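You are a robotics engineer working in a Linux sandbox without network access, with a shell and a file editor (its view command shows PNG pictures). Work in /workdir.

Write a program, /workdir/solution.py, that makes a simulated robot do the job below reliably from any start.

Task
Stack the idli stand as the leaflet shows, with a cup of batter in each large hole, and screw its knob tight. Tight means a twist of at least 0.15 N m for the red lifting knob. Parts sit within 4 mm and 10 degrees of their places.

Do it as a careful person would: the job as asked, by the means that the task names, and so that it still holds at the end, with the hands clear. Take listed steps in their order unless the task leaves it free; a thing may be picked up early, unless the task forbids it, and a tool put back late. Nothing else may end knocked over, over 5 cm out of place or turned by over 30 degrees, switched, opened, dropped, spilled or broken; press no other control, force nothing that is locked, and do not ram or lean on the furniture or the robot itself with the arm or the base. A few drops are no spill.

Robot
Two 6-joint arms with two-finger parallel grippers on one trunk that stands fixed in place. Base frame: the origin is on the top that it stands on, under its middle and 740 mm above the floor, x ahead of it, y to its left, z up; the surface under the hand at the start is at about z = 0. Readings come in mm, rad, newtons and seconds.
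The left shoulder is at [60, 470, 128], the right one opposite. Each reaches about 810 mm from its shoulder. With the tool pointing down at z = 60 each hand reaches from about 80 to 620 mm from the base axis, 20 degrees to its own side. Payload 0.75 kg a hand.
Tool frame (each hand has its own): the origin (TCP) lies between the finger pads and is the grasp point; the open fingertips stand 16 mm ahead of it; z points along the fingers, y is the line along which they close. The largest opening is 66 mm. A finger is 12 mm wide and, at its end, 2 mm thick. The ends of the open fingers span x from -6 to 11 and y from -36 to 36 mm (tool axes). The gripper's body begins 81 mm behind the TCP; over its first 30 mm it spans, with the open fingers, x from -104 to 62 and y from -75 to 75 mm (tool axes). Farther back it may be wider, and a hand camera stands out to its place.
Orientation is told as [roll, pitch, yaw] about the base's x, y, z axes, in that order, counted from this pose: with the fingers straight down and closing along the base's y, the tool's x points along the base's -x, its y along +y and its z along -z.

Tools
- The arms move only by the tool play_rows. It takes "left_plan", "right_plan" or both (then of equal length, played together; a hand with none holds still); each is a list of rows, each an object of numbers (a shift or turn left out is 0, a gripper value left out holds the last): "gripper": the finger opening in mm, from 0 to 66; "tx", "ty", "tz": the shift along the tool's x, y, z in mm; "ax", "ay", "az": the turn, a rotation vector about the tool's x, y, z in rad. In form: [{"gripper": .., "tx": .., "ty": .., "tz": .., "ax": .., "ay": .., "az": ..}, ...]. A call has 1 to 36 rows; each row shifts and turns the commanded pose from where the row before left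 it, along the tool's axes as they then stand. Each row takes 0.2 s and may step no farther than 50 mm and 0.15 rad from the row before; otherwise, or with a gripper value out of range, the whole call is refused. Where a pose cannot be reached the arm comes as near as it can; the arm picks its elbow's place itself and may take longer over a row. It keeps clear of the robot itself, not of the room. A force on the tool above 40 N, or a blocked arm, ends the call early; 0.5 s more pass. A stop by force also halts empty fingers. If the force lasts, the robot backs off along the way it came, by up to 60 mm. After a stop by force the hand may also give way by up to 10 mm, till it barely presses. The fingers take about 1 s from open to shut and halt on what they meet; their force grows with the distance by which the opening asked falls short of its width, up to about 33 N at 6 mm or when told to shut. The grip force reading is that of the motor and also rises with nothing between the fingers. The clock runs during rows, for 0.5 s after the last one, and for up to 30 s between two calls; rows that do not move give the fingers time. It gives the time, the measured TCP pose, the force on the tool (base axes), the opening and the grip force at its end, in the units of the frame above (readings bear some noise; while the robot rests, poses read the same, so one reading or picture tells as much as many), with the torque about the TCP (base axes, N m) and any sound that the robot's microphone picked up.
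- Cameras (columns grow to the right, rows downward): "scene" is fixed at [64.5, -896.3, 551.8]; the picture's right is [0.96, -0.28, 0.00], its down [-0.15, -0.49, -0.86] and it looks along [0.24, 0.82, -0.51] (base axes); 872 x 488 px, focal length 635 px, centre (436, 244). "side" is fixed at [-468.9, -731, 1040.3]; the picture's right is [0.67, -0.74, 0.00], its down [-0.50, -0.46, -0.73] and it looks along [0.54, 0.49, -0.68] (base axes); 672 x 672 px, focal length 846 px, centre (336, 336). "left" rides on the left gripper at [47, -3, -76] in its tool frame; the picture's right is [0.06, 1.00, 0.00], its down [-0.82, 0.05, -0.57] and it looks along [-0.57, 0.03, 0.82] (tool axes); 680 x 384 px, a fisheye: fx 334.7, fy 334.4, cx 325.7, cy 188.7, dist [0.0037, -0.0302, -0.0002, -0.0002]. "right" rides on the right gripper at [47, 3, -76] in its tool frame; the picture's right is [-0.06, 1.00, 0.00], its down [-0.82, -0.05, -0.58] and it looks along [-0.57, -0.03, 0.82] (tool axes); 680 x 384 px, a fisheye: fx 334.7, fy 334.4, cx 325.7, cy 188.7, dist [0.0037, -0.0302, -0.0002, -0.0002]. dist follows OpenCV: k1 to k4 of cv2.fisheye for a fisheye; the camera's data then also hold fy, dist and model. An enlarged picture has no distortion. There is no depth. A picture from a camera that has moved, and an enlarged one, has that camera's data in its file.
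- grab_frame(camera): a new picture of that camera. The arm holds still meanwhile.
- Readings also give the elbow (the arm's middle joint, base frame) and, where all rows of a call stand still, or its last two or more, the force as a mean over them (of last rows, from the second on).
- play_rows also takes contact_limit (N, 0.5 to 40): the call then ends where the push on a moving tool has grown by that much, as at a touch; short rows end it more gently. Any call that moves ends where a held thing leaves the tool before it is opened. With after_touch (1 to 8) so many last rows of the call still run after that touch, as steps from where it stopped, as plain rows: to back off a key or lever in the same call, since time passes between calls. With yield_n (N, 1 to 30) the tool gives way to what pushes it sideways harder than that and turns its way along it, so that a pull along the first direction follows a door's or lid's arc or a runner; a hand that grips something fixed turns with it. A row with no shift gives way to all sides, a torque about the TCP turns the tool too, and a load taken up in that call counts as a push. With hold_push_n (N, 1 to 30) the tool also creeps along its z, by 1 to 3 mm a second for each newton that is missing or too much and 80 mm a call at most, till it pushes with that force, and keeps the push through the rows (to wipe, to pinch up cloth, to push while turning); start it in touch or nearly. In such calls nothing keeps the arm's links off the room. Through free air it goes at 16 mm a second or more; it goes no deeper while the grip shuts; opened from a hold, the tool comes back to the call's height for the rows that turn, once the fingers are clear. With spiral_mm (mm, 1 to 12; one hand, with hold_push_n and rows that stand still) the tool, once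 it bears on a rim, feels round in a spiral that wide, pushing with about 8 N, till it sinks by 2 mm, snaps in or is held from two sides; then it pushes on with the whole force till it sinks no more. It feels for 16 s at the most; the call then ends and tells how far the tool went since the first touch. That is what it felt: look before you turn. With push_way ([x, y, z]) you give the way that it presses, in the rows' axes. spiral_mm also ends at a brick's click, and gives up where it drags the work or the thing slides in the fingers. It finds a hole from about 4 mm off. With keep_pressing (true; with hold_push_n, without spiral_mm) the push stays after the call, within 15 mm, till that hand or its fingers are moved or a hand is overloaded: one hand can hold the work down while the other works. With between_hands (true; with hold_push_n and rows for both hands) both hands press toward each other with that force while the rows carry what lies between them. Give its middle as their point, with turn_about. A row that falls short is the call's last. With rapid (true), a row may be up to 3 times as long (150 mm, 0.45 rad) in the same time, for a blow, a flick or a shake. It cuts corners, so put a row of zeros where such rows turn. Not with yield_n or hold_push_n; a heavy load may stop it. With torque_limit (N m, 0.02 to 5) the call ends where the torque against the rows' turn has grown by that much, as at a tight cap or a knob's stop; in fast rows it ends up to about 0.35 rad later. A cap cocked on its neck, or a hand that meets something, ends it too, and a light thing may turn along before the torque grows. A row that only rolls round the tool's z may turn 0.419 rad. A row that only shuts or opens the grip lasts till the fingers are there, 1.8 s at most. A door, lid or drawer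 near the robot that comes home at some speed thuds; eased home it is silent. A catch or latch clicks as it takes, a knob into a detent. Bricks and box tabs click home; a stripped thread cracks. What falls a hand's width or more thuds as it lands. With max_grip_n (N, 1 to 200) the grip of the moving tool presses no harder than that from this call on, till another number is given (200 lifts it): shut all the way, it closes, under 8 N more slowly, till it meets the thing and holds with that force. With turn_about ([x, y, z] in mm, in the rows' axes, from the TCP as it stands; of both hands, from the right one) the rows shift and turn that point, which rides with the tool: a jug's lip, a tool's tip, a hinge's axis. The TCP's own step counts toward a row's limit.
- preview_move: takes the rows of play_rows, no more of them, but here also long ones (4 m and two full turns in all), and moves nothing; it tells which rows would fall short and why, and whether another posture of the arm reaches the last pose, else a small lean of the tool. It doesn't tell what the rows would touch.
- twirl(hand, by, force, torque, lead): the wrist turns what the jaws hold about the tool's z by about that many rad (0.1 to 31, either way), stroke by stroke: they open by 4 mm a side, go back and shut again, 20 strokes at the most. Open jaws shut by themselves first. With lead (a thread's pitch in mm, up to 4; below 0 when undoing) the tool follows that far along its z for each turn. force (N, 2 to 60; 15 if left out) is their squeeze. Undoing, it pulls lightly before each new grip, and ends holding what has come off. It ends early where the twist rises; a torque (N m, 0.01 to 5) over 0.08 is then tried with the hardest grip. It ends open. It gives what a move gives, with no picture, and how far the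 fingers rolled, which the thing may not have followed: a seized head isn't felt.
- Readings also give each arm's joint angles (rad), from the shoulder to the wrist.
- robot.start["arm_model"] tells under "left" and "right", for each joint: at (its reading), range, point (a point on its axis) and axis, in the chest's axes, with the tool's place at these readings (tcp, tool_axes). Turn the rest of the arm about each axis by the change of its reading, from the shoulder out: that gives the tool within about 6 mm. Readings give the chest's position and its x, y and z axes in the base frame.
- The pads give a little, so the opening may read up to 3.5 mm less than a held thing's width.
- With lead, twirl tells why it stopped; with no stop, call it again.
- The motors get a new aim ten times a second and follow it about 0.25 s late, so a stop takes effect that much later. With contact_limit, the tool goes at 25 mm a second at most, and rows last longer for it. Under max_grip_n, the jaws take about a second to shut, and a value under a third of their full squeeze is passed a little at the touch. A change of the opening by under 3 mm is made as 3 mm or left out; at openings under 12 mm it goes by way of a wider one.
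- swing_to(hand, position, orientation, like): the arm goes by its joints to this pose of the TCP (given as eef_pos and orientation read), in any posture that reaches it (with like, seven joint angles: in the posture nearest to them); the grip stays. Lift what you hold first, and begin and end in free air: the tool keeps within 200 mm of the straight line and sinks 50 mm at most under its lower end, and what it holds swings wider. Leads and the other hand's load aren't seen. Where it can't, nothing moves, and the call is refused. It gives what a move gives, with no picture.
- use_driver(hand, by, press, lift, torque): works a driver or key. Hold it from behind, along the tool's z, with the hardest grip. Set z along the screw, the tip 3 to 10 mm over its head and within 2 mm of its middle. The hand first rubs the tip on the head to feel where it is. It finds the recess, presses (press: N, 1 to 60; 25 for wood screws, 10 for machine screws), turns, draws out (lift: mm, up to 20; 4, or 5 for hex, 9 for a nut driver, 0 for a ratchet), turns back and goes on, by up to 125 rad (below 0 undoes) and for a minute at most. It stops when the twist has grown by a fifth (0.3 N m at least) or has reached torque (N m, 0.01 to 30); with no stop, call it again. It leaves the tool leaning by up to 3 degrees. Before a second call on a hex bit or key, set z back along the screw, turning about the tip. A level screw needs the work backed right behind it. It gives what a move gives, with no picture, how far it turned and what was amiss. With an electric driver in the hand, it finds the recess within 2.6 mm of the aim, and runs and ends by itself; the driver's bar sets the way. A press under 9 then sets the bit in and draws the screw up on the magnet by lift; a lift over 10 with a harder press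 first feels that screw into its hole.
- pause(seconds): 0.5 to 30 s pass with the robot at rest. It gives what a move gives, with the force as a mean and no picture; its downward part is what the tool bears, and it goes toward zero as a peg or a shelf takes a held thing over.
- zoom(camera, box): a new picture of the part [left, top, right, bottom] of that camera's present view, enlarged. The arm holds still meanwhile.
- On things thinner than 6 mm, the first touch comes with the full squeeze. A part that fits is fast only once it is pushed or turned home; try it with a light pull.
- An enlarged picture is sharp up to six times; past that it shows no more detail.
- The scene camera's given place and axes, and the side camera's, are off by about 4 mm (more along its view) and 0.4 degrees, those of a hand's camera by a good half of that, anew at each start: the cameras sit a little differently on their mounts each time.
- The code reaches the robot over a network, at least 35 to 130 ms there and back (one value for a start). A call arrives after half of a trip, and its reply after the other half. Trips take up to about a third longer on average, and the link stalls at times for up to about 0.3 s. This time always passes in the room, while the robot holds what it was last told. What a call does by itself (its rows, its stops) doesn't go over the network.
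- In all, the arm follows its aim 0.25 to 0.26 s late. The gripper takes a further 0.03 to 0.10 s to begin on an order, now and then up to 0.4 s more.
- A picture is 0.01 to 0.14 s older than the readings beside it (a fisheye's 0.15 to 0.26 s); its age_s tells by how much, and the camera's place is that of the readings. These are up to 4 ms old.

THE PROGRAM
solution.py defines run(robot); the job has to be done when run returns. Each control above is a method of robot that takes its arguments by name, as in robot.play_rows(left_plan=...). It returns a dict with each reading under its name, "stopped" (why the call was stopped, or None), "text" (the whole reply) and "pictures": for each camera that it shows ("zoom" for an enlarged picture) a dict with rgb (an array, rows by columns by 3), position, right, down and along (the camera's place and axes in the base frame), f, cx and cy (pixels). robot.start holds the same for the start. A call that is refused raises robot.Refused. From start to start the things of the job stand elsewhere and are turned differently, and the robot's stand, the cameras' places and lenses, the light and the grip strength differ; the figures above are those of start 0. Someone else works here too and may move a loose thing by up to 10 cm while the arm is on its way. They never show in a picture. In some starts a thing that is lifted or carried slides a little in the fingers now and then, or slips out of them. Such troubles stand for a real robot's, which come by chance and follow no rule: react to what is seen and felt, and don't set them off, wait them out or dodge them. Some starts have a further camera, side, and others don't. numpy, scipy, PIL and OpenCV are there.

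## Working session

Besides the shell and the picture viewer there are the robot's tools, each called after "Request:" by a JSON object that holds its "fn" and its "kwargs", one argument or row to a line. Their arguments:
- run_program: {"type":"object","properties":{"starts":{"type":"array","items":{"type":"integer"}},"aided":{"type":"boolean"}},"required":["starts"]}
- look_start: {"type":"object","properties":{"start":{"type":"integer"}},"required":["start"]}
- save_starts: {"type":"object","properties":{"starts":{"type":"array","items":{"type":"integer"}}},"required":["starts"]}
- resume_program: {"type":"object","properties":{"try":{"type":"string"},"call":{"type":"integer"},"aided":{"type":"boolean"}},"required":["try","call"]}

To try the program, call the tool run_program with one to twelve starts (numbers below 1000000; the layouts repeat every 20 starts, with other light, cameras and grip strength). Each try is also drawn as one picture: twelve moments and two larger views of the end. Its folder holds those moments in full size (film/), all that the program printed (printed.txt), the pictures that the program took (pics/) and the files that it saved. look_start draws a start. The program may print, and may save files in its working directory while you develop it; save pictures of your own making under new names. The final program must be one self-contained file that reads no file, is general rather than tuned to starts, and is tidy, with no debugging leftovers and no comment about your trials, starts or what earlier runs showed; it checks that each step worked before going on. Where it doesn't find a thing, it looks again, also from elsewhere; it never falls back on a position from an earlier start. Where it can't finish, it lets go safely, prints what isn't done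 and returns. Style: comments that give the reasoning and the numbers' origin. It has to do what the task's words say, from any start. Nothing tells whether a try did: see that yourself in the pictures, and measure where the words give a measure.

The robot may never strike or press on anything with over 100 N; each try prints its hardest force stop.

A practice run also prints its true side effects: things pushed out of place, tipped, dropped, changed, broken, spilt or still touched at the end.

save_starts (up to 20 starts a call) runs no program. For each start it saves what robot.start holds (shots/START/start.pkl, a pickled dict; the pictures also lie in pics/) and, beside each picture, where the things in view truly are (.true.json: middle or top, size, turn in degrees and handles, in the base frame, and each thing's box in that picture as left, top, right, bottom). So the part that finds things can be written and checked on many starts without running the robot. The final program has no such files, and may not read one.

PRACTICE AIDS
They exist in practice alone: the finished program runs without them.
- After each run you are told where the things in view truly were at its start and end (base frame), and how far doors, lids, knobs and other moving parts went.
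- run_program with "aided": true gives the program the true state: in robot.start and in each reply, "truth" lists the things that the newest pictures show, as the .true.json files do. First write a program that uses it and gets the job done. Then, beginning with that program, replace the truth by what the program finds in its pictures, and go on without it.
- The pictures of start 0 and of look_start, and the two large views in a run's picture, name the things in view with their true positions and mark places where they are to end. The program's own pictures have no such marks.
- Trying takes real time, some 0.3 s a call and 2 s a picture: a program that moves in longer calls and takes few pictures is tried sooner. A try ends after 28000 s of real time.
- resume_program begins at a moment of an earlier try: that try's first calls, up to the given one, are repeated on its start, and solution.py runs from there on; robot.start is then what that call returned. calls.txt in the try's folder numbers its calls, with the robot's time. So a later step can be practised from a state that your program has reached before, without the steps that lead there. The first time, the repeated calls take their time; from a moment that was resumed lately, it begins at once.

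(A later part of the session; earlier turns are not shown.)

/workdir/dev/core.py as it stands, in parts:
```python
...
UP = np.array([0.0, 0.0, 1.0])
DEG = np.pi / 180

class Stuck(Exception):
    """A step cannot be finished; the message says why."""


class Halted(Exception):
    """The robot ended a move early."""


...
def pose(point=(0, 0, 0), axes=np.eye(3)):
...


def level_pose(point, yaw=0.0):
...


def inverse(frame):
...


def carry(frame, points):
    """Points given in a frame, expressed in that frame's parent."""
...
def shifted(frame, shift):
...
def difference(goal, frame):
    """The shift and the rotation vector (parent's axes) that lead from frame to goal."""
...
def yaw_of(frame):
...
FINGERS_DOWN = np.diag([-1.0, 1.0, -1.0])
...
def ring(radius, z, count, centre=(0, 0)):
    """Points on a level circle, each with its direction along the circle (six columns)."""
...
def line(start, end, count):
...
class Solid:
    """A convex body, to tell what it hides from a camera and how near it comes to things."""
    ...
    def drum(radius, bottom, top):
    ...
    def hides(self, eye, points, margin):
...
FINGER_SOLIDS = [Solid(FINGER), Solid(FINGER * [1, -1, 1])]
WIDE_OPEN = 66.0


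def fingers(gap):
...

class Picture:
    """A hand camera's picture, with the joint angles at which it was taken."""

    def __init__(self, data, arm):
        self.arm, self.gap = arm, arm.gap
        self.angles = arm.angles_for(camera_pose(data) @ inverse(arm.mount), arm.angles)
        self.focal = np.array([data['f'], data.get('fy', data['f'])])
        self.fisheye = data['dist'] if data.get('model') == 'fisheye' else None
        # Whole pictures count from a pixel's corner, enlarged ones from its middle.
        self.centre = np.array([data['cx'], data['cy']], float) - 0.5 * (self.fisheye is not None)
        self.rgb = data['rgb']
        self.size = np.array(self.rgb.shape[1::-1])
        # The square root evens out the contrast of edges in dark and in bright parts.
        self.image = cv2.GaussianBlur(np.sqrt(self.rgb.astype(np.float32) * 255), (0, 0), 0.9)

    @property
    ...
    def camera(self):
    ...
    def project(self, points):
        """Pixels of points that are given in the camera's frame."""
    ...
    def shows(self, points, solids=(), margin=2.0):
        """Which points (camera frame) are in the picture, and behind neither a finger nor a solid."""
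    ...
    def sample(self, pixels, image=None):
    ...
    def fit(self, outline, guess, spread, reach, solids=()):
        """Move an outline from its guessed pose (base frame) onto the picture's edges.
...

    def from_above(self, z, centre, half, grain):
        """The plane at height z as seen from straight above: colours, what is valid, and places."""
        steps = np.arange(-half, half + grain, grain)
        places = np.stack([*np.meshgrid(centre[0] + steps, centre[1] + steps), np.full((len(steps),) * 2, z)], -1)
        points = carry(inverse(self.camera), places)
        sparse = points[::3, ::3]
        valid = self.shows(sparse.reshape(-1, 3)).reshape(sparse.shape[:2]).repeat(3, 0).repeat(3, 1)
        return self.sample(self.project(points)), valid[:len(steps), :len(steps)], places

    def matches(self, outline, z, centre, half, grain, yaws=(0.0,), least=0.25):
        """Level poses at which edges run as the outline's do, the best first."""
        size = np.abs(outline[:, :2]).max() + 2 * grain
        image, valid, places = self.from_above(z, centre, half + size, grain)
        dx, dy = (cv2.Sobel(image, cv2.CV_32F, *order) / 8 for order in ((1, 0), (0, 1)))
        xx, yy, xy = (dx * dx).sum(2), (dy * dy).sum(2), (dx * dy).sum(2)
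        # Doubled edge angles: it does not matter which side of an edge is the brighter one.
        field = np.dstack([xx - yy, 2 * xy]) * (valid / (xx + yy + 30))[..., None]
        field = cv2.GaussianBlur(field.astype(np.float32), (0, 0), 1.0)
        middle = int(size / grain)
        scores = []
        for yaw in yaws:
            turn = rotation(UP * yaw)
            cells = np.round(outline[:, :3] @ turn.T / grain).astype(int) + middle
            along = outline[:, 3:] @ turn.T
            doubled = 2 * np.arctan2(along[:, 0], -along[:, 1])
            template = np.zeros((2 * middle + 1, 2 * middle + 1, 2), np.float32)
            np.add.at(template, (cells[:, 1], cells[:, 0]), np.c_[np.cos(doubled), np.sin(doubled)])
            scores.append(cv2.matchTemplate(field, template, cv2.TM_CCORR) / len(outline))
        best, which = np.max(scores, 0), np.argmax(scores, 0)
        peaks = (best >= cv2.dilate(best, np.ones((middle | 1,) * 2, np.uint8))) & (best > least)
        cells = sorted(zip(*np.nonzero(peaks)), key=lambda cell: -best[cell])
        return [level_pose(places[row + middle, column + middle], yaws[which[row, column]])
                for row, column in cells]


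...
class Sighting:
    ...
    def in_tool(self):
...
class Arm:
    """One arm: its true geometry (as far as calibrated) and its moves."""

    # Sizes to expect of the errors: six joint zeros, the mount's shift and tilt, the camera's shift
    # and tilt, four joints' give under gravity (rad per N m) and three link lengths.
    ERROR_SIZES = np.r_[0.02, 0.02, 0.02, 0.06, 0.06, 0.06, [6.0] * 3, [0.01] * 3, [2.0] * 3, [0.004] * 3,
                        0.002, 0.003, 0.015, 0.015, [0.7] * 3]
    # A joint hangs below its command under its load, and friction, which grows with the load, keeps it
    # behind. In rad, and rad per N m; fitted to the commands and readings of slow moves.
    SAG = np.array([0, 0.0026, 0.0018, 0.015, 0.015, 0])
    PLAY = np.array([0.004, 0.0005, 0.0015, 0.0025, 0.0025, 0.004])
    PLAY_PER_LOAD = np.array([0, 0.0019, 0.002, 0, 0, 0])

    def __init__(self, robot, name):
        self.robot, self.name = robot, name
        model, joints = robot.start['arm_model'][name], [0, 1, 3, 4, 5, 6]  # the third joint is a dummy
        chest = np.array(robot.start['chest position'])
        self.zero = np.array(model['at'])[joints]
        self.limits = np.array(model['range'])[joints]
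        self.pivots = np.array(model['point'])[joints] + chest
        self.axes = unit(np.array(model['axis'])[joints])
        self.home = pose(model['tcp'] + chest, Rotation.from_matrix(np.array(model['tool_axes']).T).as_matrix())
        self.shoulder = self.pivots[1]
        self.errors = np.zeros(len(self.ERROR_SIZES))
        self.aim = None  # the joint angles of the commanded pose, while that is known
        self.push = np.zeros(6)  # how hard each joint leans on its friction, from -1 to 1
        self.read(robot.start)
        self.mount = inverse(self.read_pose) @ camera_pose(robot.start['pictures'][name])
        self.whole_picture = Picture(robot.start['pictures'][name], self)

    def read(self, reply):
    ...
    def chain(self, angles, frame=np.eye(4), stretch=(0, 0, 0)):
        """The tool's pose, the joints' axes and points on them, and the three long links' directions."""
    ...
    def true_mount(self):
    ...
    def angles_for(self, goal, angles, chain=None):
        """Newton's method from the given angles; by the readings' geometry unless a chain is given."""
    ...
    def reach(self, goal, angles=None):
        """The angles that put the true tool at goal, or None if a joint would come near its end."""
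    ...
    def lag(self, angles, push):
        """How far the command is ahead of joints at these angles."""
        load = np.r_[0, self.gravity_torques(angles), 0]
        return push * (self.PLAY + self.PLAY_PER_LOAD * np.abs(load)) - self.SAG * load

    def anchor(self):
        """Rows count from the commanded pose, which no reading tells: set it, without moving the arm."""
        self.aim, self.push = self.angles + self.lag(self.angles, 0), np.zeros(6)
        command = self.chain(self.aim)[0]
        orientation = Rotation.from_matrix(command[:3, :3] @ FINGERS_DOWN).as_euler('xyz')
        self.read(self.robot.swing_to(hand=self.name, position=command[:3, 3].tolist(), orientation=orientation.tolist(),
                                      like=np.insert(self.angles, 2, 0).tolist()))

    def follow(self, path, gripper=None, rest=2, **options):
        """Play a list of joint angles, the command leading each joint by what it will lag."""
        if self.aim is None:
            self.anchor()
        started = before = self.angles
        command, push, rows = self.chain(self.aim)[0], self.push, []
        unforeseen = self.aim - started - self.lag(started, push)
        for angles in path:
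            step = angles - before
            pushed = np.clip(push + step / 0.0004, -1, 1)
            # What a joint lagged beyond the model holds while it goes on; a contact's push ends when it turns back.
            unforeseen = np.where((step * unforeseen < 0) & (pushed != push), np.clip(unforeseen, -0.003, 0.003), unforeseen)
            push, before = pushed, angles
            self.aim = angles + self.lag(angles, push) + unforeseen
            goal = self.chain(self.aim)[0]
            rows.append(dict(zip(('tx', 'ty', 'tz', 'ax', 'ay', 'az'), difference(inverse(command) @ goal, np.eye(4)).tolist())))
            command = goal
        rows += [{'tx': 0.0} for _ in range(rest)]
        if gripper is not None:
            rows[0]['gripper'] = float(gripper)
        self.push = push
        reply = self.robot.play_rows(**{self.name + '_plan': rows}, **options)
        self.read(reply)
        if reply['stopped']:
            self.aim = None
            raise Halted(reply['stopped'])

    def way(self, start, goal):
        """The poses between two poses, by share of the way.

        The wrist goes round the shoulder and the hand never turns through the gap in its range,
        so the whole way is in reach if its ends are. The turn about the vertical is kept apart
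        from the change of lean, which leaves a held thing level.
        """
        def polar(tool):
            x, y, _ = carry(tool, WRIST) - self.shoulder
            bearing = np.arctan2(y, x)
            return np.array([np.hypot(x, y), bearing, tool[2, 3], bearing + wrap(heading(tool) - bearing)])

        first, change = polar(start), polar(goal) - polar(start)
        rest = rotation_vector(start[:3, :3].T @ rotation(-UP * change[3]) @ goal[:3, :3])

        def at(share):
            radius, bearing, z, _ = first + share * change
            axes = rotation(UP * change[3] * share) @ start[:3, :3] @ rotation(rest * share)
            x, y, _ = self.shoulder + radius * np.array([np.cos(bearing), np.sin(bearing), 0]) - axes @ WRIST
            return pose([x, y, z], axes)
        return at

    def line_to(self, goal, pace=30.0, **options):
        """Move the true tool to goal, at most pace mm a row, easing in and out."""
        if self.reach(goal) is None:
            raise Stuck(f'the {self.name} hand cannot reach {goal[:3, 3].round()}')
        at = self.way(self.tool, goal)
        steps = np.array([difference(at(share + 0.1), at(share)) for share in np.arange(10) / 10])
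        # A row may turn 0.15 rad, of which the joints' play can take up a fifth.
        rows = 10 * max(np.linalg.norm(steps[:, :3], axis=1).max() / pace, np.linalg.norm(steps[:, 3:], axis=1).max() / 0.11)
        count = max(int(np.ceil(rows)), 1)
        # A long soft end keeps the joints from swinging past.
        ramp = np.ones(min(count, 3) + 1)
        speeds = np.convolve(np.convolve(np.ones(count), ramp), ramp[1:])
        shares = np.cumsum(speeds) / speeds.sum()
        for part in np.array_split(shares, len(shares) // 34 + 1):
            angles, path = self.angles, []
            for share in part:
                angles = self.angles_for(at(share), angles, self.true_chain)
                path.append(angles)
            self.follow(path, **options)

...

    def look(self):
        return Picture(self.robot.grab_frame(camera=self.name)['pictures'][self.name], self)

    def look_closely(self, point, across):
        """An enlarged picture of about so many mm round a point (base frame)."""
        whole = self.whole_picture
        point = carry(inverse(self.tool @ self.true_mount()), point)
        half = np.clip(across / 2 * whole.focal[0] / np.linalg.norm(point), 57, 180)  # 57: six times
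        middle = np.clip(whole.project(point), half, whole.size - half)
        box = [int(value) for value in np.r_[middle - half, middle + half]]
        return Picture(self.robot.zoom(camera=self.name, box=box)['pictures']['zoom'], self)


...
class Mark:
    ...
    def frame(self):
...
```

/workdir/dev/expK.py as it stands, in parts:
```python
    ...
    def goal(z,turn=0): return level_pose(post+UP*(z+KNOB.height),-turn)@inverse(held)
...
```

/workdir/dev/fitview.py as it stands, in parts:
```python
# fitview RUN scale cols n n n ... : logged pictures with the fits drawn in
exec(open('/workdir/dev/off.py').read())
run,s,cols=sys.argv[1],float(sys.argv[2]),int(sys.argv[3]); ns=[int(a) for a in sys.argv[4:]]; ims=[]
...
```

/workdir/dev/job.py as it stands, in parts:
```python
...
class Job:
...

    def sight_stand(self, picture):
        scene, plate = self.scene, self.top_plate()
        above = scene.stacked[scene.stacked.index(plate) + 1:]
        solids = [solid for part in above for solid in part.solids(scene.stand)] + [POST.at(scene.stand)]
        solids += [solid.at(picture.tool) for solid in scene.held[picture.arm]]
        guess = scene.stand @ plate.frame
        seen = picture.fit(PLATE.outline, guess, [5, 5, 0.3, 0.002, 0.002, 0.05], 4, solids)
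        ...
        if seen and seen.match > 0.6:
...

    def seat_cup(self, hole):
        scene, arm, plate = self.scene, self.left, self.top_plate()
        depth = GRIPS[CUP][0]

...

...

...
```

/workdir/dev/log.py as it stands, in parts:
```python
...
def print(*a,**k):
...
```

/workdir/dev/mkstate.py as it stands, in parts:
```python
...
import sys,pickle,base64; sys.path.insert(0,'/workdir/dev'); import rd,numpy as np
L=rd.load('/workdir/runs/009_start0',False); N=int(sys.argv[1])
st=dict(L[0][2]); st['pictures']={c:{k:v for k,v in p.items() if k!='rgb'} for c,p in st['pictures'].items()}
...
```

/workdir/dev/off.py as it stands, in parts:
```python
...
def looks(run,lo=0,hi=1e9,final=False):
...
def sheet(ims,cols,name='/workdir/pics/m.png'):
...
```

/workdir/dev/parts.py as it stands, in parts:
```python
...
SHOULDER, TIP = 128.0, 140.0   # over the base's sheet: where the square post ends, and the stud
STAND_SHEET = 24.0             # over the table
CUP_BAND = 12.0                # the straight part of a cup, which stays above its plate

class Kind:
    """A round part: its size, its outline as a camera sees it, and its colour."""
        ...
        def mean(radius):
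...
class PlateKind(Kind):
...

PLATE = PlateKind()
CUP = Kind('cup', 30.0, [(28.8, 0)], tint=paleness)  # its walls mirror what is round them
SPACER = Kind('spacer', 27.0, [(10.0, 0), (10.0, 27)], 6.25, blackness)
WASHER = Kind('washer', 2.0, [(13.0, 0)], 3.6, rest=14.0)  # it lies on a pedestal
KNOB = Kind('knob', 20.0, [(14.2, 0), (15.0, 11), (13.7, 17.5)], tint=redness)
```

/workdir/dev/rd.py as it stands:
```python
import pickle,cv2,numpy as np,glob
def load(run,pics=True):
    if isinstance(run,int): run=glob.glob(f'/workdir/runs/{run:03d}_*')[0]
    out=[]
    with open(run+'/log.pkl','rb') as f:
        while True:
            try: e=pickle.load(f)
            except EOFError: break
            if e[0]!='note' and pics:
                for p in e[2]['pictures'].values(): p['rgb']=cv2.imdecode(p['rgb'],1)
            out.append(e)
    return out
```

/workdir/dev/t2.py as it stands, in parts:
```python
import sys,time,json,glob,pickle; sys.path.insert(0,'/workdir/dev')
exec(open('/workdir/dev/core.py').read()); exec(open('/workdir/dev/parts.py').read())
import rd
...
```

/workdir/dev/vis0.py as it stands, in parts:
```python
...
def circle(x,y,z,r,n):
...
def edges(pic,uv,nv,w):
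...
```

```bash
cd /workdir
python3 - <<'E'
exec(open('/workdir/dev/off.py').read())
ims=[]; stand=None
for p in looks('009_start0',260,770):
    for f in p.fits:
        if f['who'][-1]=='sight_stand' and f['base'] is not None: stand=level_pose([*f['base'][:2,3],24],yaw_of(f['base']))
    if p.n in (265,305,491,532,703,748,290,338,520,547,732,764):
        c=carry(inverse(p.camera),carry(stand,UP*132)); u=p.project(c[None])[0]; r=13*p.focal[0]/np.linalg.norm(c); sc=360/(2*r)
        M=np.array([[sc,0,180-sc*u[0]],[0,sc,180-sc*u[1]]]); im=cv2.warpAffine(p.rgb[:,:,::-1],M,(360,360),flags=cv2.INTER_CUBIC)
        X=np.vstack([line(a,b,5) for a,b in zip([(4,4,128),(-4,4,128),(-4,-4,128),(4,-4,128)],[(-4,4,128),(-4,-4,128),(4,-4,128),(4,4,128)])]+[ring(2,140,10)])[:,:3]
        for v in p.project(carry(inverse(p.camera)@stand,X)): cv2.circle(im,tuple(np.round((M@np.r_[v,1])*8).astype(int)),8,(255,0,255),-1,cv2.LINE_AA,3)
        cv2.putText(im,f'{p.n} {p.focal[0]/np.linalg.norm(c):.1f}px/mm',(4,16),0,.5,(0,255,255),1); ims.append(im)
sheet(ims,4)
E
```

```text
(no output)
```

View /workdir/pics/m.png

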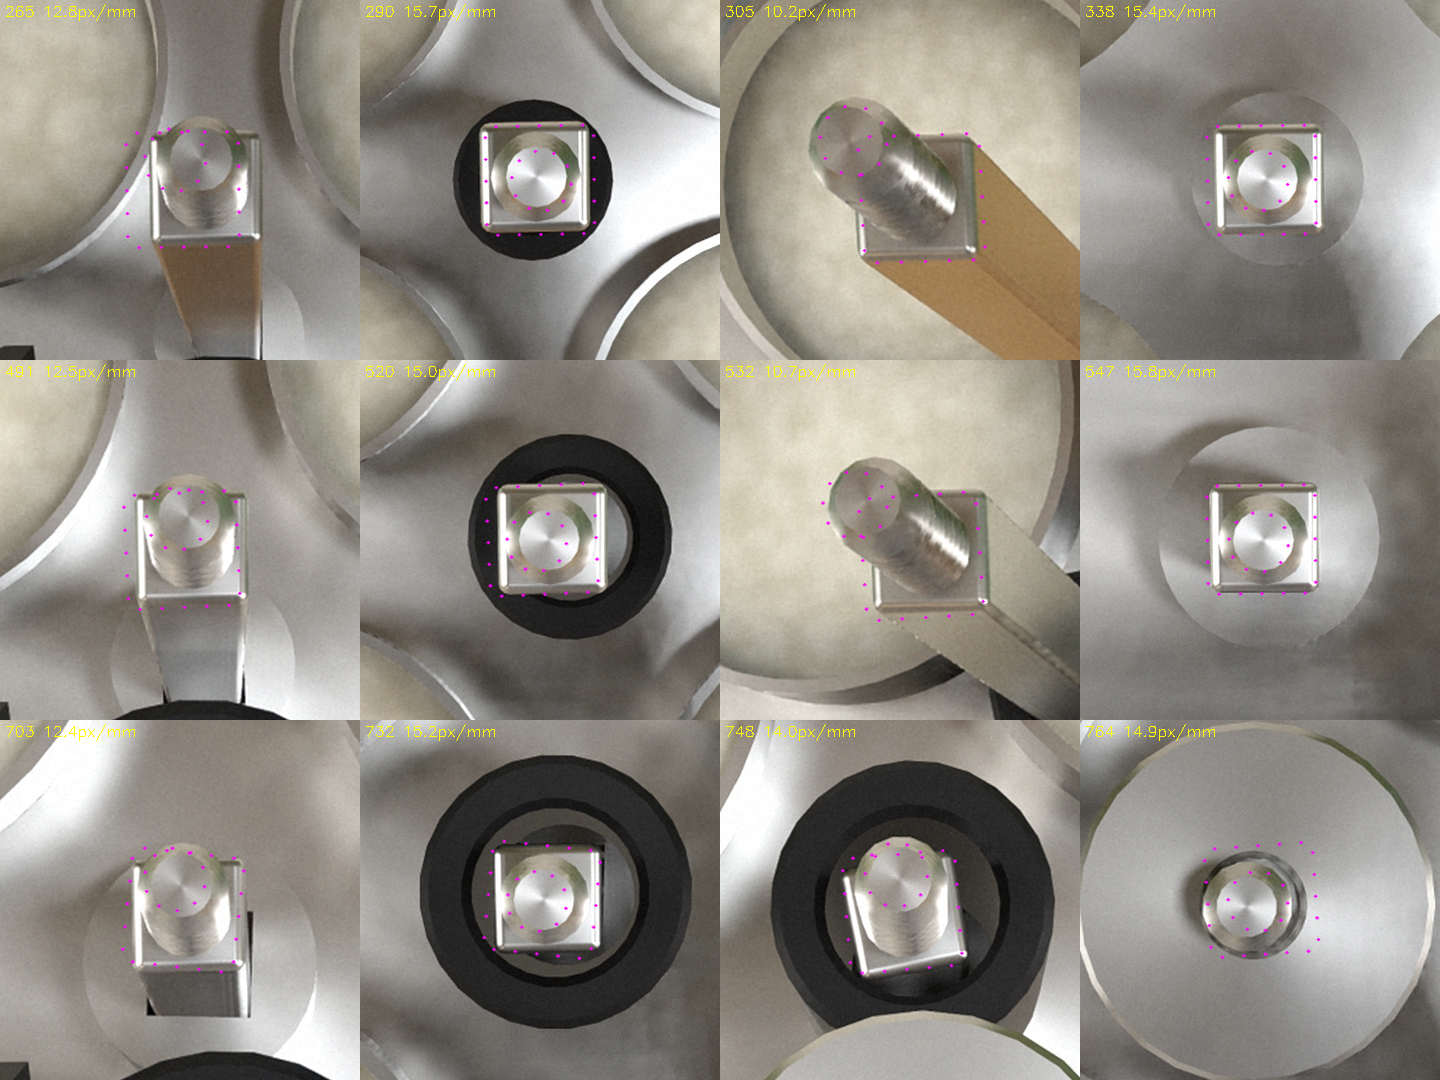

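```bash
cd /workdir && python3 - <<'E'
exec(open('/workdir/dev/off.py').read())
ims=[]
for p in looks('009_start0',100,700):
    if p.n in (118,124,143,157,218,649,140,181,247,366,680,667):
        f=p.fits[0]; fr=level_pose(f['base'][:3,3])
        if p.who[-1]=='seat_cup' and f['who'][-1]=='seat_cup':
            e=p.camera[:3,3]; s=f['base'][:3,3]-e; fr=level_pose(e+s*(f['guess'][2,3]-e[2])/s[2])
        a=np.linspace(0,2*np.pi,700); r=np.linspace(33,21,144)
        P=np.stack([r[:,None]*np.cos(a),r[:,None]*np.sin(a),0*r[:,None]*a],-1)
        im=p.sample(p.project(carry(inverse(p.camera)@fr,P)),p.rgb)[:,:,::-1].copy()
        for rr in (29,28,25): im[int((33-rr)*143/12),::25]=(255,0,255)
        cv2.putText(im,f'{p.n} {f["who"][-1]}',(4,140),0,.5,(255,0,0),1); ims.append(im)
sheet(ims,2)
E
```

```text
(no output)
```

View /workdir/pics/m.png

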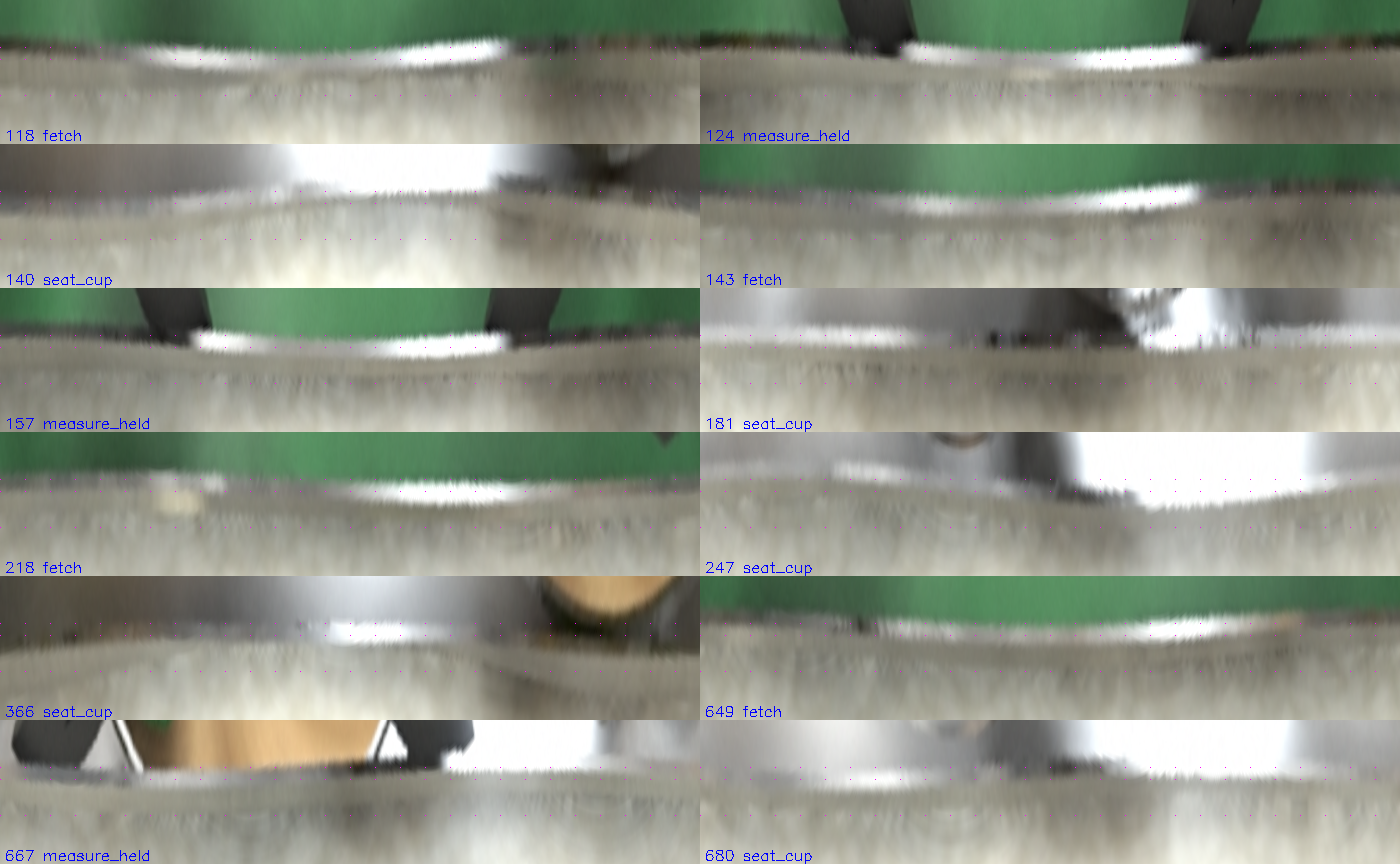

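```bash
cd /workdir && cp dev/core.py dev/core_v1.py && cp dev/parts.py dev/parts_v1.py && cp dev/survey.py dev/survey_v1.py && python3 - <<'E'
s=open('dev/core.py').read()
def rep(a,b):
    global s
    assert s.count(a)==1,(s.count(a),a); s=s.replace(a,b)
def between(a,b,new):
    global s
    i=s.index(a); j=s.index(b,i); s=s[:i]+new+s[j:]
rep('''class Stuck(Exception):
    """A step cannot be finished; the message says why."""


class Halted(Exception):
    """The robot ended a move early."""
''','''class Setback(Exception):
    """Something did not go as planned, but the step can be tried again; the message says what."""


class Stuck(Exception):
    """The job cannot be finished; the message says why."""
''')
rep('''    def __init__(self, data, arm):
        self.arm, self.gap = arm, arm.gap
''','''    def __init__(self, data, arm, scale=1.0):
        self.arm, self.gap = arm, arm.gap
''')
rep('''        self.rgb = data['rgb']
''','''        self.rgb = data['rgb']
        if scale < 1:
            self.rgb = cv2.resize(self.rgb, None, fx=scale, fy=scale, interpolation=cv2.INTER_AREA)
            self.focal, self.centre = self.focal * scale, (self.centre + 0.5) * scale - 0.5
''')
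rep("SAG = np.array([0, 0.0026, 0.0018, 0.015, 0.015, 0])","SAG = np.array([0, 0.003, 0.003, 0.012, 0.012, 0])")
rep("PLAY = np.array([0.004, 0.0005, 0.0015, 0.0025, 0.0025, 0.004])","PLAY = np.array([0.0045, 0.0005, 0.0015, 0.0018, 0.0018, 0.005])")
rep("PLAY_PER_LOAD = np.array([0, 0.0019, 0.002, 0, 0, 0])","PLAY_PER_LOAD = np.array([0, 0.0017, 0.002, 0, 0, 0])")
rep('''        self.push = np.zeros(6)  # how hard each joint leans on its friction, from -1 to 1
''','''        self.push = np.zeros(6)  # how hard each joint leans on its friction, from -1 to 1
        self.bias = np.zeros(6)  # what the joints lately lagged beyond the model
''')
rep('''        return push * (self.PLAY + self.PLAY_PER_LOAD * np.abs(load)) - self.SAG * load
''','''        return push * (self.PLAY + self.PLAY_PER_LOAD * np.abs(load)) - self.SAG * load + self.bias
''')
between("    def anchor(self):","    def way(self",'''    def anchor(self):
        """Rows count from the commanded pose, which no reading tells: set it, without moving the arm."""
        self.push, self.bias = np.zeros(6), np.zeros(6)
        aim = self.angles + self.lag(self.angles, 0)
        command = self.chain(aim)[0]
        orientation = Rotation.from_matrix(command[:3, :3] @ FINGERS_DOWN).as_euler('xyz')
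        self.read(self.robot.swing_to(hand=self.name, position=command[:3, 3].tolist(), orientation=orientation.tolist(),
                                      like=np.insert(self.angles, 2, 0).tolist()))
        self.aim = aim

    def play(self, rows, **options):
        """Play rows; tells why the robot stopped early, if it did. The command is then no longer known."""
        self.read(self.robot.play_rows(**{self.name + '_plan': rows}, **options))
        if self.reply['stopped']:
            self.aim = None
        return self.reply['stopped']

    def follow(self, path, touching=False):
        """Play a list of joint angles, the command leading each joint by what it will lag.

        What a move through free air ends short is added to later commands, though not in full:
        the joints stick and jump by chance, too.
        """
        if self.aim is None:
            self.anchor()
        aim, push, before, rows = self.aim, self.push, self.angles, []
        for angles in path:
            # Undoing the play of shoulder or elbow is too coarse a step for errors of a few mrad.
            push = np.clip(push + (angles - before) / [0.0005, 0.002, 0.002, 0.001, 0.001, 0.001], -1, 1)
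            command, aim, before = self.chain(aim)[0], angles + self.lag(angles, push), angles
            step = difference(inverse(command) @ self.chain(aim)[0], np.eye(4))
            rows.append(dict(zip(('tx', 'ty', 'tz', 'ax', 'ay', 'az'), step.tolist())))
        stopped = self.play(rows + [STILL] * 2)
        if stopped:
            raise Setback(f'the {self.name} hand was {stopped}')
        self.aim, self.push = aim, push
        if not touching:
            self.bias = self.bias + 0.7 * np.clip(path[-1] - self.angles, -0.02, 0.02)

    def roll(self, angle, step, **options):
        """Turn the last joint alone, by about step a row; tells whether it got all the way."""
        if self.aim is None:
            self.anchor()
        count = int(np.ceil(abs(angle) / step))
        if self.play([{'az': angle / count}] * count + [STILL] * 2, **options):
            return False
        self.aim = self.aim + np.r_[np.zeros(5), angle]
        return True

''')
between("    def line_to(self","    def look(self",'''    def line_to(self, goal, pace=30.0, touching=False):
        """Move the true tool to goal, at most pace mm a row, easing in and out."""
        if self.reach(goal) is None:
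            raise Setback(f'the {self.name} hand cannot reach {goal[:3, 3].round()}')
        at = self.way(self.tool, goal)
        steps = np.array([difference(at(share + 0.1), at(share)) for share in np.arange(10) / 10])
        # A row may turn 0.15 rad, of which the joints' play can take up a fifth.
        rows = 10 * max(np.linalg.norm(steps[:, :3], axis=1).max() / pace, np.linalg.norm(steps[:, 3:], axis=1).max() / 0.11)
        count = max(int(np.ceil(rows)), 1)
        # A long soft end keeps the joints from swinging past.
        ramp = np.ones(min(count, 3) + 1)
        speeds = np.convolve(np.convolve(np.ones(count), ramp), ramp[1:])
        shares = np.cumsum(speeds) / speeds.sum()
        for part in np.array_split(shares, len(shares) // 34 + 1):
            angles, path = self.angles, []
            for share in part:
                angles = self.angles_for(at(share), angles, self.true_chain)
                path.append(angles)
            self.follow(path, touching or part[-1] < shares[-1])

    def miss(self, goal, point=(0, 0, 0)):
        """How far a point of the tool frame is from where goal would put it."""
        return carry(self.tool, point) - carry(goal, point)

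    def land(self, goal, point=(0, 0, 0), within=1.5, tries=3, pace=8.0):
        """Come down to goal through free air, till a point of the tool frame is within so many mm of its place.

        From rest the joints do not take small steps, they jump by 1 to 3 mm. So a miss is mended
        by rising a little and coming down again, with all joints in motion.
        """
        self.line_to(goal, pace)
        for _ in range(tries - 1):
            miss = self.miss(goal, point)
            if np.hypot(*miss[:2]) < within and abs(miss[2]) < 2:
                break
            self.follow([self.angles_for(shifted(goal, UP * z), self.angles, self.true_chain)
                         for z in (4, 7, 7, 5, 3, 1.2, 0)])

    def grip(self, gap, force=200):
        """Open or shut the fingers, and let them come to rest."""
        for rows in ([{'gripper': float(gap)}, STILL], [STILL] * 2):
            if self.play(rows, max_grip_n=force):
                raise Setback(f'the {self.name} hand was {self.reply["stopped"]}')

''')
rep('''        """An enlarged picture of about so many mm round a point (base frame)."""
        whole = self.whole_picture
        point = carry(inverse(self.tool @ self.true_mount()), point)
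''','''        """An enlarged picture of about so many mm round a point (base frame), at 6 pixels to the mm."""
        whole = self.whole_picture
        point = carry(inverse(self.tool @ self.true_mount()), point)
''')
rep('''        return Picture(self.robot.zoom(camera=self.name, box=box)['pictures']['zoom'], self)
''','''        data = self.robot.zoom(camera=self.name, box=box)['pictures']['zoom']
        return Picture(data, self, 6 * np.linalg.norm(point) / data['f'])
''')
rep('''WIDE_OPEN = 66.0
''','''WIDE_OPEN = 66.0
STILL = {'tx': 0.0}  # a row that does not move
''')
open('dev/core.py','w').write(s)

s=open('dev/parts.py').read()
rep('''PLATE = PlateKind()
CUP = Kind('cup', 30.0, [(28.8, 0)], tint=paleness)  # its walls mirror what is round them
''','''class CupKind(Kind):
    def __init__(self):
        super().__init__('cup', 30.0, [(28.8, 0)], tint=paleness)  # its walls mirror what is round them
        self.rim = np.vstack([ring(29.2, 0, 48), ring(27.7, 0, 48)])

    def outline(self, eye):
        """From close by both edges of the rim show, now one more and now the other."""
        return self.rim if np.linalg.norm(eye) < 150 else self.top


def post_outline(eye):
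    """The stud's chamfered tip, which is the frame's origin, and the top of the square below it."""
    corners = [(3.9 * x, 3.9 * y, SHOULDER - TIP - 0.3) for x, y in ((1, 1), (-1, 1), (-1, -1), (1, -1))]
    square = np.vstack([line(corners[index - 1], corners[index], 12) for index in range(4)])
    return np.vstack([ring(2.1, 0, 20), ring(3.0, -1.6, 24), square[~STUD.hides(eye, square[:, :3], 0.2)]])


STUD = Solid.drum(3.0, SHOULDER - TIP, -1.0)
PLATE, CUP = PlateKind(), CupKind()
''')
open('dev/parts.py','w').write(s)
E
cat > dev/t5.py <<'E'
exec(open('/workdir/dev/off.py').read())
import rd
ims=[]; stand=None
for p in looks('009_start0',100,770):
    for f in p.fits:
        if f['who'][-1]=='sight_stand' and f['base'] is not None: stand=level_pose([*f['base'][:2,3],24],yaw_of(f['base']))
    if p.fisheye is None and p.n in (265,305,491,532,703,748,290,338,520,547,732,764):
        tip=carry(stand,UP*TIP); d=np.linalg.norm(p.camera[:3,3]-tip)
        data=dict(f=p.focal[0],cx=p.centre[0],cy=p.centre[1],rgb=p.rgb,position=(c:=p.arm.chain(p.angles)[0]@p.arm.mount)[:3,3],right=c[:3,0],down=c[:3,1],along=c[:3,2])
        q=Picture(data,p.arm,6*d/p.focal[0]); t=time.time()
        sol=[WASHER.solid.at(stand@pose(UP*131))] if p.n==764 else []
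        R=[q.fit(post_outline,shifted(stand,[x,y,TIP]),[2,2,.05,.001,.001,.1],.8,sol) for x in np.arange(-3,3.1,1.2) for y in np.arange(-3,3.1,1.2)]
        R=sorted([r for r in R if r],key=lambda r:-r.match); b=R[0]
        far=[r for r in R if np.linalg.norm(r.frame[:3,3]-b.frame[:3,3])>.6]
        print(p.n,round(b.match,2),difference(b.in_base,shifted(stand,UP*TIP))[[0,1,5]]*[1,1,57],'next',round(far[0].match,2),sum(np.linalg.norm(r.frame[:3,3]-b.frame[:3,3])<.2 for r in R),round(time.time()-t,2))
        X=carry(b.frame,post_outline(inverse(b.frame)[:3,3])[:,:3]); u=q.project(X); m=u.mean(0); sc=3.5
        M=np.array([[sc,0,150-sc*m[0]],[0,sc,150-sc*m[1]]]); im=cv2.warpAffine(q.rgb[:,:,::-1],M,(300,300),flags=cv2.INTER_CUBIC)
        for v in u: cv2.circle(im,tuple(np.round((M@np.r_[v,1])*8).astype(int)),8,(255,0,255),-1,cv2.LINE_AA,3)
        ims.append(im)
    elif p.fits and p.arm.name=='left' and p.fisheye is not None and p.n<250:
        f=p.fits[0]; g=f['guess']; o=[]
        for sp in (CUP.spread,[3,3,3,.001,.001,.001]):
            r=p.fit(CUP.outline,g,sp,4); o+=[round(r.match,2),(r.in_tool[:3,3] if f['who'][-1]=='measure_held' else difference(r.in_base,g)[:3])]
        print(p.n,f['who'][-1],*o)
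sheet(ims,4)
E
python3 dev/t5.py
```

```text
101 circle_stand 0.19 [ 0.15 -2.07 -0.  ] 0.19 [-0.07 -2.11 -0.49]
103 circle_stand 0.27 [ 0.42 -0.36 -0.  ] 0.23 [ 0.32 -0.59 -0.92]
106 circle_stand 0.15 [ 0.76 -1.1  -0.  ] 0.15 [1.4  0.58 0.6 ]
109 circle_stand 0.21 [-1.19  1.81  0.  ] 0.23 [-0.82  1.07 -0.2 ]
111 circle_stand 0.12 [-0.39  0.72 -0.  ] 0.17 [-0.61  1.79 -0.52]
113 circle_stand 0.25 [ 0.54 -2.21 -0.  ] 0.27 [ 1.55  0.58 -0.44]
118 fetch 0.95 [ 0.44 -0.17  0.02] 0.96 [ 0.44 -0.28  0.93]
124 measure_held 0.58 [ 1.48 -0.82  4.77] 0.96 [ 1.75 -1.02  3.6 ]
128 measure_held 0.59 [ 1.16 -0.56  4.69] 0.87 [ 1.67 -0.98  3.71]
140 seat_cup 0.55 [ 0.3  -0.67  0.01] 0.72 [ 0.03 -0.44  1.28]
143 fetch 0.91 [ 0.72 -0.02  0.02] 0.94 [ 0.81 -0.11  0.85]
157 measure_held 0.61 [ 2.02 -0.76  6.56] 0.99 [ 2.29 -0.96  5.35]
162 measure_held 0.68 [ 1.78 -0.55  6.35] 0.99 [ 2.23 -0.96  5.5 ]
181 seat_cup 0.59 [ 0.23 -2.85  0.  ] 0.92 [-0.28 -2.93  1.91]
186 fetch 0.84 [0.3  0.53 0.02] 0.9 [0.34 0.45 0.92]
195 measure_held 0.5 [ 3.83 -0.41  9.92] 0.99 [ 4.47 -1.02  8.54]
199 measure_held 0.63 [ 3.69 -0.71  9.49] 0.89 [ 4.32 -1.05  8.65]
216 seat_cup 0.67 [-2.64  2.24  0.01] 0.75 [-2.45  2.12  0.99]
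218 fetch 0.88 [ 0.84  0.19 -0.  ] 0.88 [ 0.83  0.2  -0.04]
232 measure_held 0.53 [ 0.55 -0.7   6.77] 0.97 [ 1.22 -1.13  5.8 ]
237 measure_held 0.71 [ 0.85 -1.11  6.58] 0.84 [ 1.08 -1.15  6.02]
247 seat_cup 0.69 [-1.54 -1.18  0.01] 0.79 [-1.66 -1.36  1.04]
265 0.72 [-0.01 -1.69 -0.37] next 0.58 1 0.27
290 0.89 [ 0.38  0.32 -1.11] next 0.54 1 0.26
305 0.83 [ 0.04  0.36 -0.23] next 0.4 4 0.26
338 0.84 [ 0.23 -0.54  0.42] next 0.54 1 0.27
491 0.53 [-2.61 -0.63 -1.98] next 0.52 1 0.26
520 0.79 [ 0.16 -0.74 -0.88] next 0.53 1 0.27
532 0.81 [ 0.26 -0.7  -1.49] next 0.43 2 0.27
547 0.77 [ 0.16 -0.2  -1.01] next 0.57 1 0.27
703 0.71 [-0.34 -0.37  4.97] next 0.54 1 0.27
732 0.83 [ 0.21 -0.43  6.12] next 0.58 1 0.27
748 0.72 [-0.29 -0.15  5.62] next 0.6 1 0.27
764 0.93 [-0.18  0.84  0.  ] next 0.61 1 0.4
```

View /workdir/pics/m.png

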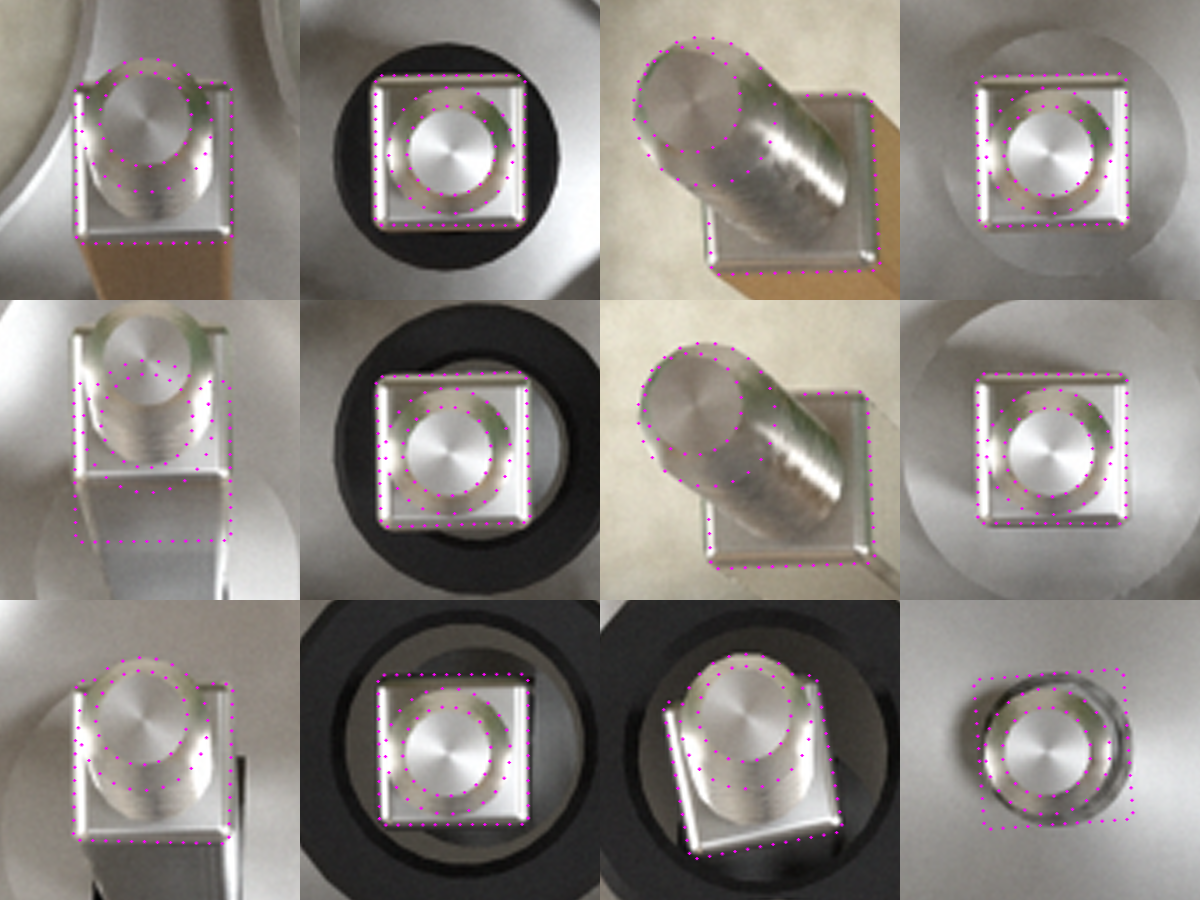

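```bash
cd /workdir && python3 - <<'E'
s=open('dev/core.py').read()
def rep(a,b):
    global s
    assert s.count(a)==1,(s.count(a),a); s=s.replace(a,b)
def between(a,b,new):
    global s
    i=s.index(a); j=s.index(b,i); s=s[:i]+new+s[j:]
between("        dx, dy = (cv2.Sobel(image","        middle = int(size / grain)",'''        field = cv2.GaussianBlur(edge_field(image) * valid[..., None], (0, 0), 1.0)
''')
rep('''            along = outline[:, 3:] @ turn.T
            doubled = 2 * np.arctan2(along[:, 0], -along[:, 1])
''','')
rep("np.c_[np.cos(doubled), np.sin(doubled)])","edge_code(outline[:, 3:] @ turn.T))")
rep('''class Picture:
''','''def edge_field(image):
    """Each pixel's edge as a vector of length up to 1. Its angle is doubled, so that it does not
    matter which side of the edge is the brighter one."""
    dx, dy = (cv2.Sobel(image, cv2.CV_32F, *order) / 8 for order in ((1, 0), (0, 1)))
    xx, yy, xy = (dx * dx).sum(2), (dy * dy).sum(2), (dx * dy).sum(2)
    return np.dstack([xx - yy, 2 * xy]) / (xx + yy + 30)[..., None]


def edge_code(along):
    """What edge_field holds on sharp edges that run along these directions."""
    doubled = 2 * np.arctan2(along[:, 0], -along[:, 1])
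    return np.c_[np.cos(doubled), np.sin(doubled)]


class Picture:
''')
rep('''    def from_above(self''','''    def seek(self, outline, guess, within, turns=(0.0,), solids=()):
        """Try all level shifts of up to within mm, and turns, and return the pose that lies best on edges.

        This goes before a fit where many edges run side by side, so that the nearest is often wrong.
        """
        to_camera, field = inverse(self.camera), edge_field(self.image)
        grain = np.linalg.norm(carry(to_camera, guess[:3, 3])) / self.focal[0]  # one pixel
        steps = np.arange(-within, within + grain, grain)
        shifts = np.array([(x, y, 0) for x in steps for y in steps])
        best, merit = guess, 0
        for turn in turns:
            frame = to_camera @ guess @ level_pose((0, 0, 0), turn)
            model = outline(inverse(frame)[:3, 3])
            model = model[self.shows(carry(frame, model[:, :3]), solids)]
            if len(model) < 12:
                continue
            points = carry(frame, model[:, :3])
            along = self.project(points + 0.05 * model[:, 3:] @ frame[:3, :3].T) - self.project(points)
            pixels = self.project(points + (shifts @ to_camera[:3, :3].T)[:, None])
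            merits = (self.sample(pixels, field) * edge_code(along)).sum(2).mean(1)
            if merits.max() > merit:
                best, merit = shifted(guess, shifts[merits.argmax()]) @ level_pose((0, 0, 0), turn), merits.max()
        return best

    def from_above(self''')
open('dev/core.py','w').write(s)
s=open('dev/parts.py').read()
rep("ring(29.2, 0, 48), ring(27.7, 0, 48)","ring(29.45, 0, 48), ring(27.95, 0, 48)")
rep("CUP_BAND = 12.0 ","CUP_BAND = 12.3 ")
open('dev/parts.py','w').write(s)
E
cat > dev/t5.py <<'E'
exec(open('/workdir/dev/off.py').read())
stand=None
for p in looks('009_start0',100,790):
    for f in p.fits:
        if f['who'][-1]=='sight_stand' and f['base'] is not None: stand=level_pose([*f['base'][:2,3],24],yaw_of(f['base']))
    if p.fisheye is None and p.n in (265,305,491,532,703,748,290,338,520,547,732,764):
        tip=carry(stand,UP*TIP); d=np.linalg.norm(p.camera[:3,3]-tip)
        data=dict(f=p.focal[0],cx=p.centre[0],cy=p.centre[1],rgb=p.rgb,position=(c:=p.arm.chain(p.angles)[0]@p.arm.mount)[:3,3],right=c[:3,0],down=c[:3,1],along=c[:3,2])
        q=Picture(data,p.arm,6*d/p.focal[0]); t=time.time(); o=[]
        for off in ((0,0),(10,0),(0,11),(0,-11)):
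            sol=[WASHER.solid.at(shifted(stand,[*off,131]))] if p.n==764 else []
            g=q.seek(post_outline,shifted(stand,[*off,TIP]),4,np.arange(-8,9,2)*DEG,sol)
            b=q.fit(post_outline,g,[2,2,.05,.001,.001,.05],.4,sol)
            o.append(b and round(b.match,2))
            if off==(0,0): dd=difference(b.in_base,shifted(stand,UP*TIP))[[0,1,5]]*[1,1,57]
        print(p.n,dd,o,round(time.time()-t,2))
    elif p.fits and p.arm.name=='right' and p.fisheye is not None and p.n>240 and p.fits[0]['who'][-1] in('fetch','measure_held'):
        f=p.fits[0]; g=f['guess']
        kind=[k for n,k in ((290,SPACER),(340,PLATE),(520,SPACER),(550,PLATE),(732,SPACER),(764,WASHER),(999,KNOB)) if p.n<n][0]
        o=[]
        for sp in ([3,3,3,.001,.001,.001],[3,3,3,.03,.03,.001]):
            if kind is PLATE: continue
            r=p.fit(kind.outline,g,sp,3); o+=[round(r.match,2),difference(r.in_base,g)[:5]*[1,1,1,57,57]]
        if o: print(p.n,kind.name,f['who'][-1],*o)
E
python3 dev/t5.py
```

```text
251 spacer fetch 0.9 [-0.02 -0.48 -0.96  0.   -0.  ] 0.87 [-0.04 -0.49 -1.    0.08 -0.24]
260 spacer measure_held 0.89 [ 1.23 -1.02 -0.53  0.    0.  ] 0.9 [ 1.24 -1.04 -0.54  0.14  0.04]
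264 spacer measure_held 0.88 [ 0.    0.12 -1.26  0.   -0.  ] 0.88 [-0.    0.13 -1.26  0.11 -0.05]
265 [-0.01 -1.73  0.39] [np.float64(0.73), np.float64(0.46), np.float64(0.19), np.float64(0.41)] 0.41
290 [0.39 0.31 0.22] [np.float64(0.85), np.float64(0.29), np.float64(0.34), np.float64(0.23)] 0.41
305 [0.03 0.35 0.37] [np.float64(0.75), np.float64(0.22), np.float64(0.34), np.float64(0.27)] 0.42
338 [ 0.24 -0.54  0.4 ] [np.float64(0.83), np.float64(0.23), np.float64(0.26), np.float64(0.17)] 0.45
480 spacer fetch 0.91 [-0.12 -0.35 -1.41 -0.   -0.  ] 0.93 [-0.13 -0.34 -1.44 -0.39 -0.38]
487 spacer measure_held 0.9 [ 0.89 -0.3  -1.39 -0.    0.01] 0.9 [ 0.91 -0.3  -1.34  0.03  0.23]
490 spacer measure_held 0.87 [ 0.01  0.11 -1.66 -0.   -0.  ] 0.88 [ 0.    0.11 -1.63 -0.2  -0.22]
491 [ 0.13 -0.75 -2.36] [np.float64(0.66), np.float64(0.33), np.float64(0.39), np.float64(0.24)] 0.42
520 [ 0.16 -0.75 -1.15] [np.float64(0.8), np.float64(0.19), np.float64(0.25), np.float64(0.16)] 0.45
532 [ 0.26 -0.69 -1.43] [np.float64(0.82), np.float64(0.16), np.float64(0.25), np.float64(0.25)] 0.41
547 [ 0.18 -0.2  -1.38] [np.float64(0.75), np.float64(0.08), np.float64(0.36), np.float64(0.3)] 0.44
684 spacer fetch 0.88 [ 0.05 -0.37 -0.57 -0.    0.  ] 0.89 [ 0.05 -0.37 -0.54  0.    0.05]
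698 spacer measure_held 0.92 [-1.02  0.56 -0.86 -0.    0.01] 0.92 [-1.    0.58 -0.83 -0.09  0.26]
702 spacer measure_held 0.83 [-0.03  0.08 -1.49 -0.   -0.01] 0.96 [-0.06  0.1  -1.42 -0.98 -0.55]
703 [-0.36 -0.37  5.83] [np.float64(0.7), np.float64(0.25), np.float64(0.31), np.float64(0.28)] 0.43
732 [ 0.22 -0.43  6.48] [np.float64(0.83), np.float64(0.4), np.float64(0.2), np.float64(0.41)] 0.47
734 washer fetch 0.95 [-0.16 -0.56 -0.54  0.    0.  ] 0.95 [-0.15 -0.57 -0.53  0.3   0.19]
744 washer measure_held 0.91 [ 1.19  0.56 -3.49 -0.   -0.  ] 0.91 [ 1.19  0.59 -3.39 -0.24 -0.18]
747 washer measure_held 0.64 [ 0.68 -0.2  -1.24  0.   -0.  ] 0.64 [ 0.66 -0.2  -1.2   0.03 -0.11]
748 [-0.29 -0.16  6.32] [np.float64(0.73), np.float64(0.21), np.float64(0.29), np.float64(0.28)] 0.47
764 [-0.18  0.84  0.  ] [np.float64(0.93), np.float64(0.2), np.float64(0.18), np.float64(0.16)] 0.3
766 knob fetch 0.84 [-0.31 -1.22  1.43 -0.    0.  ] 0.84 [-0.23 -1.24  1.49 -0.11  0.68]
780 knob measure_held 0.92 [-0.31  0.04  1.16 -0.   -0.  ] 0.95 [-0.39  0.16  1.15 -0.36 -0.38]
784 knob measure_held 0.82 [ 0.15 -0.78  1.15 -0.   -0.  ] 0.89 [-0.07 -0.84  1.42 -0.1  -0.16]
```

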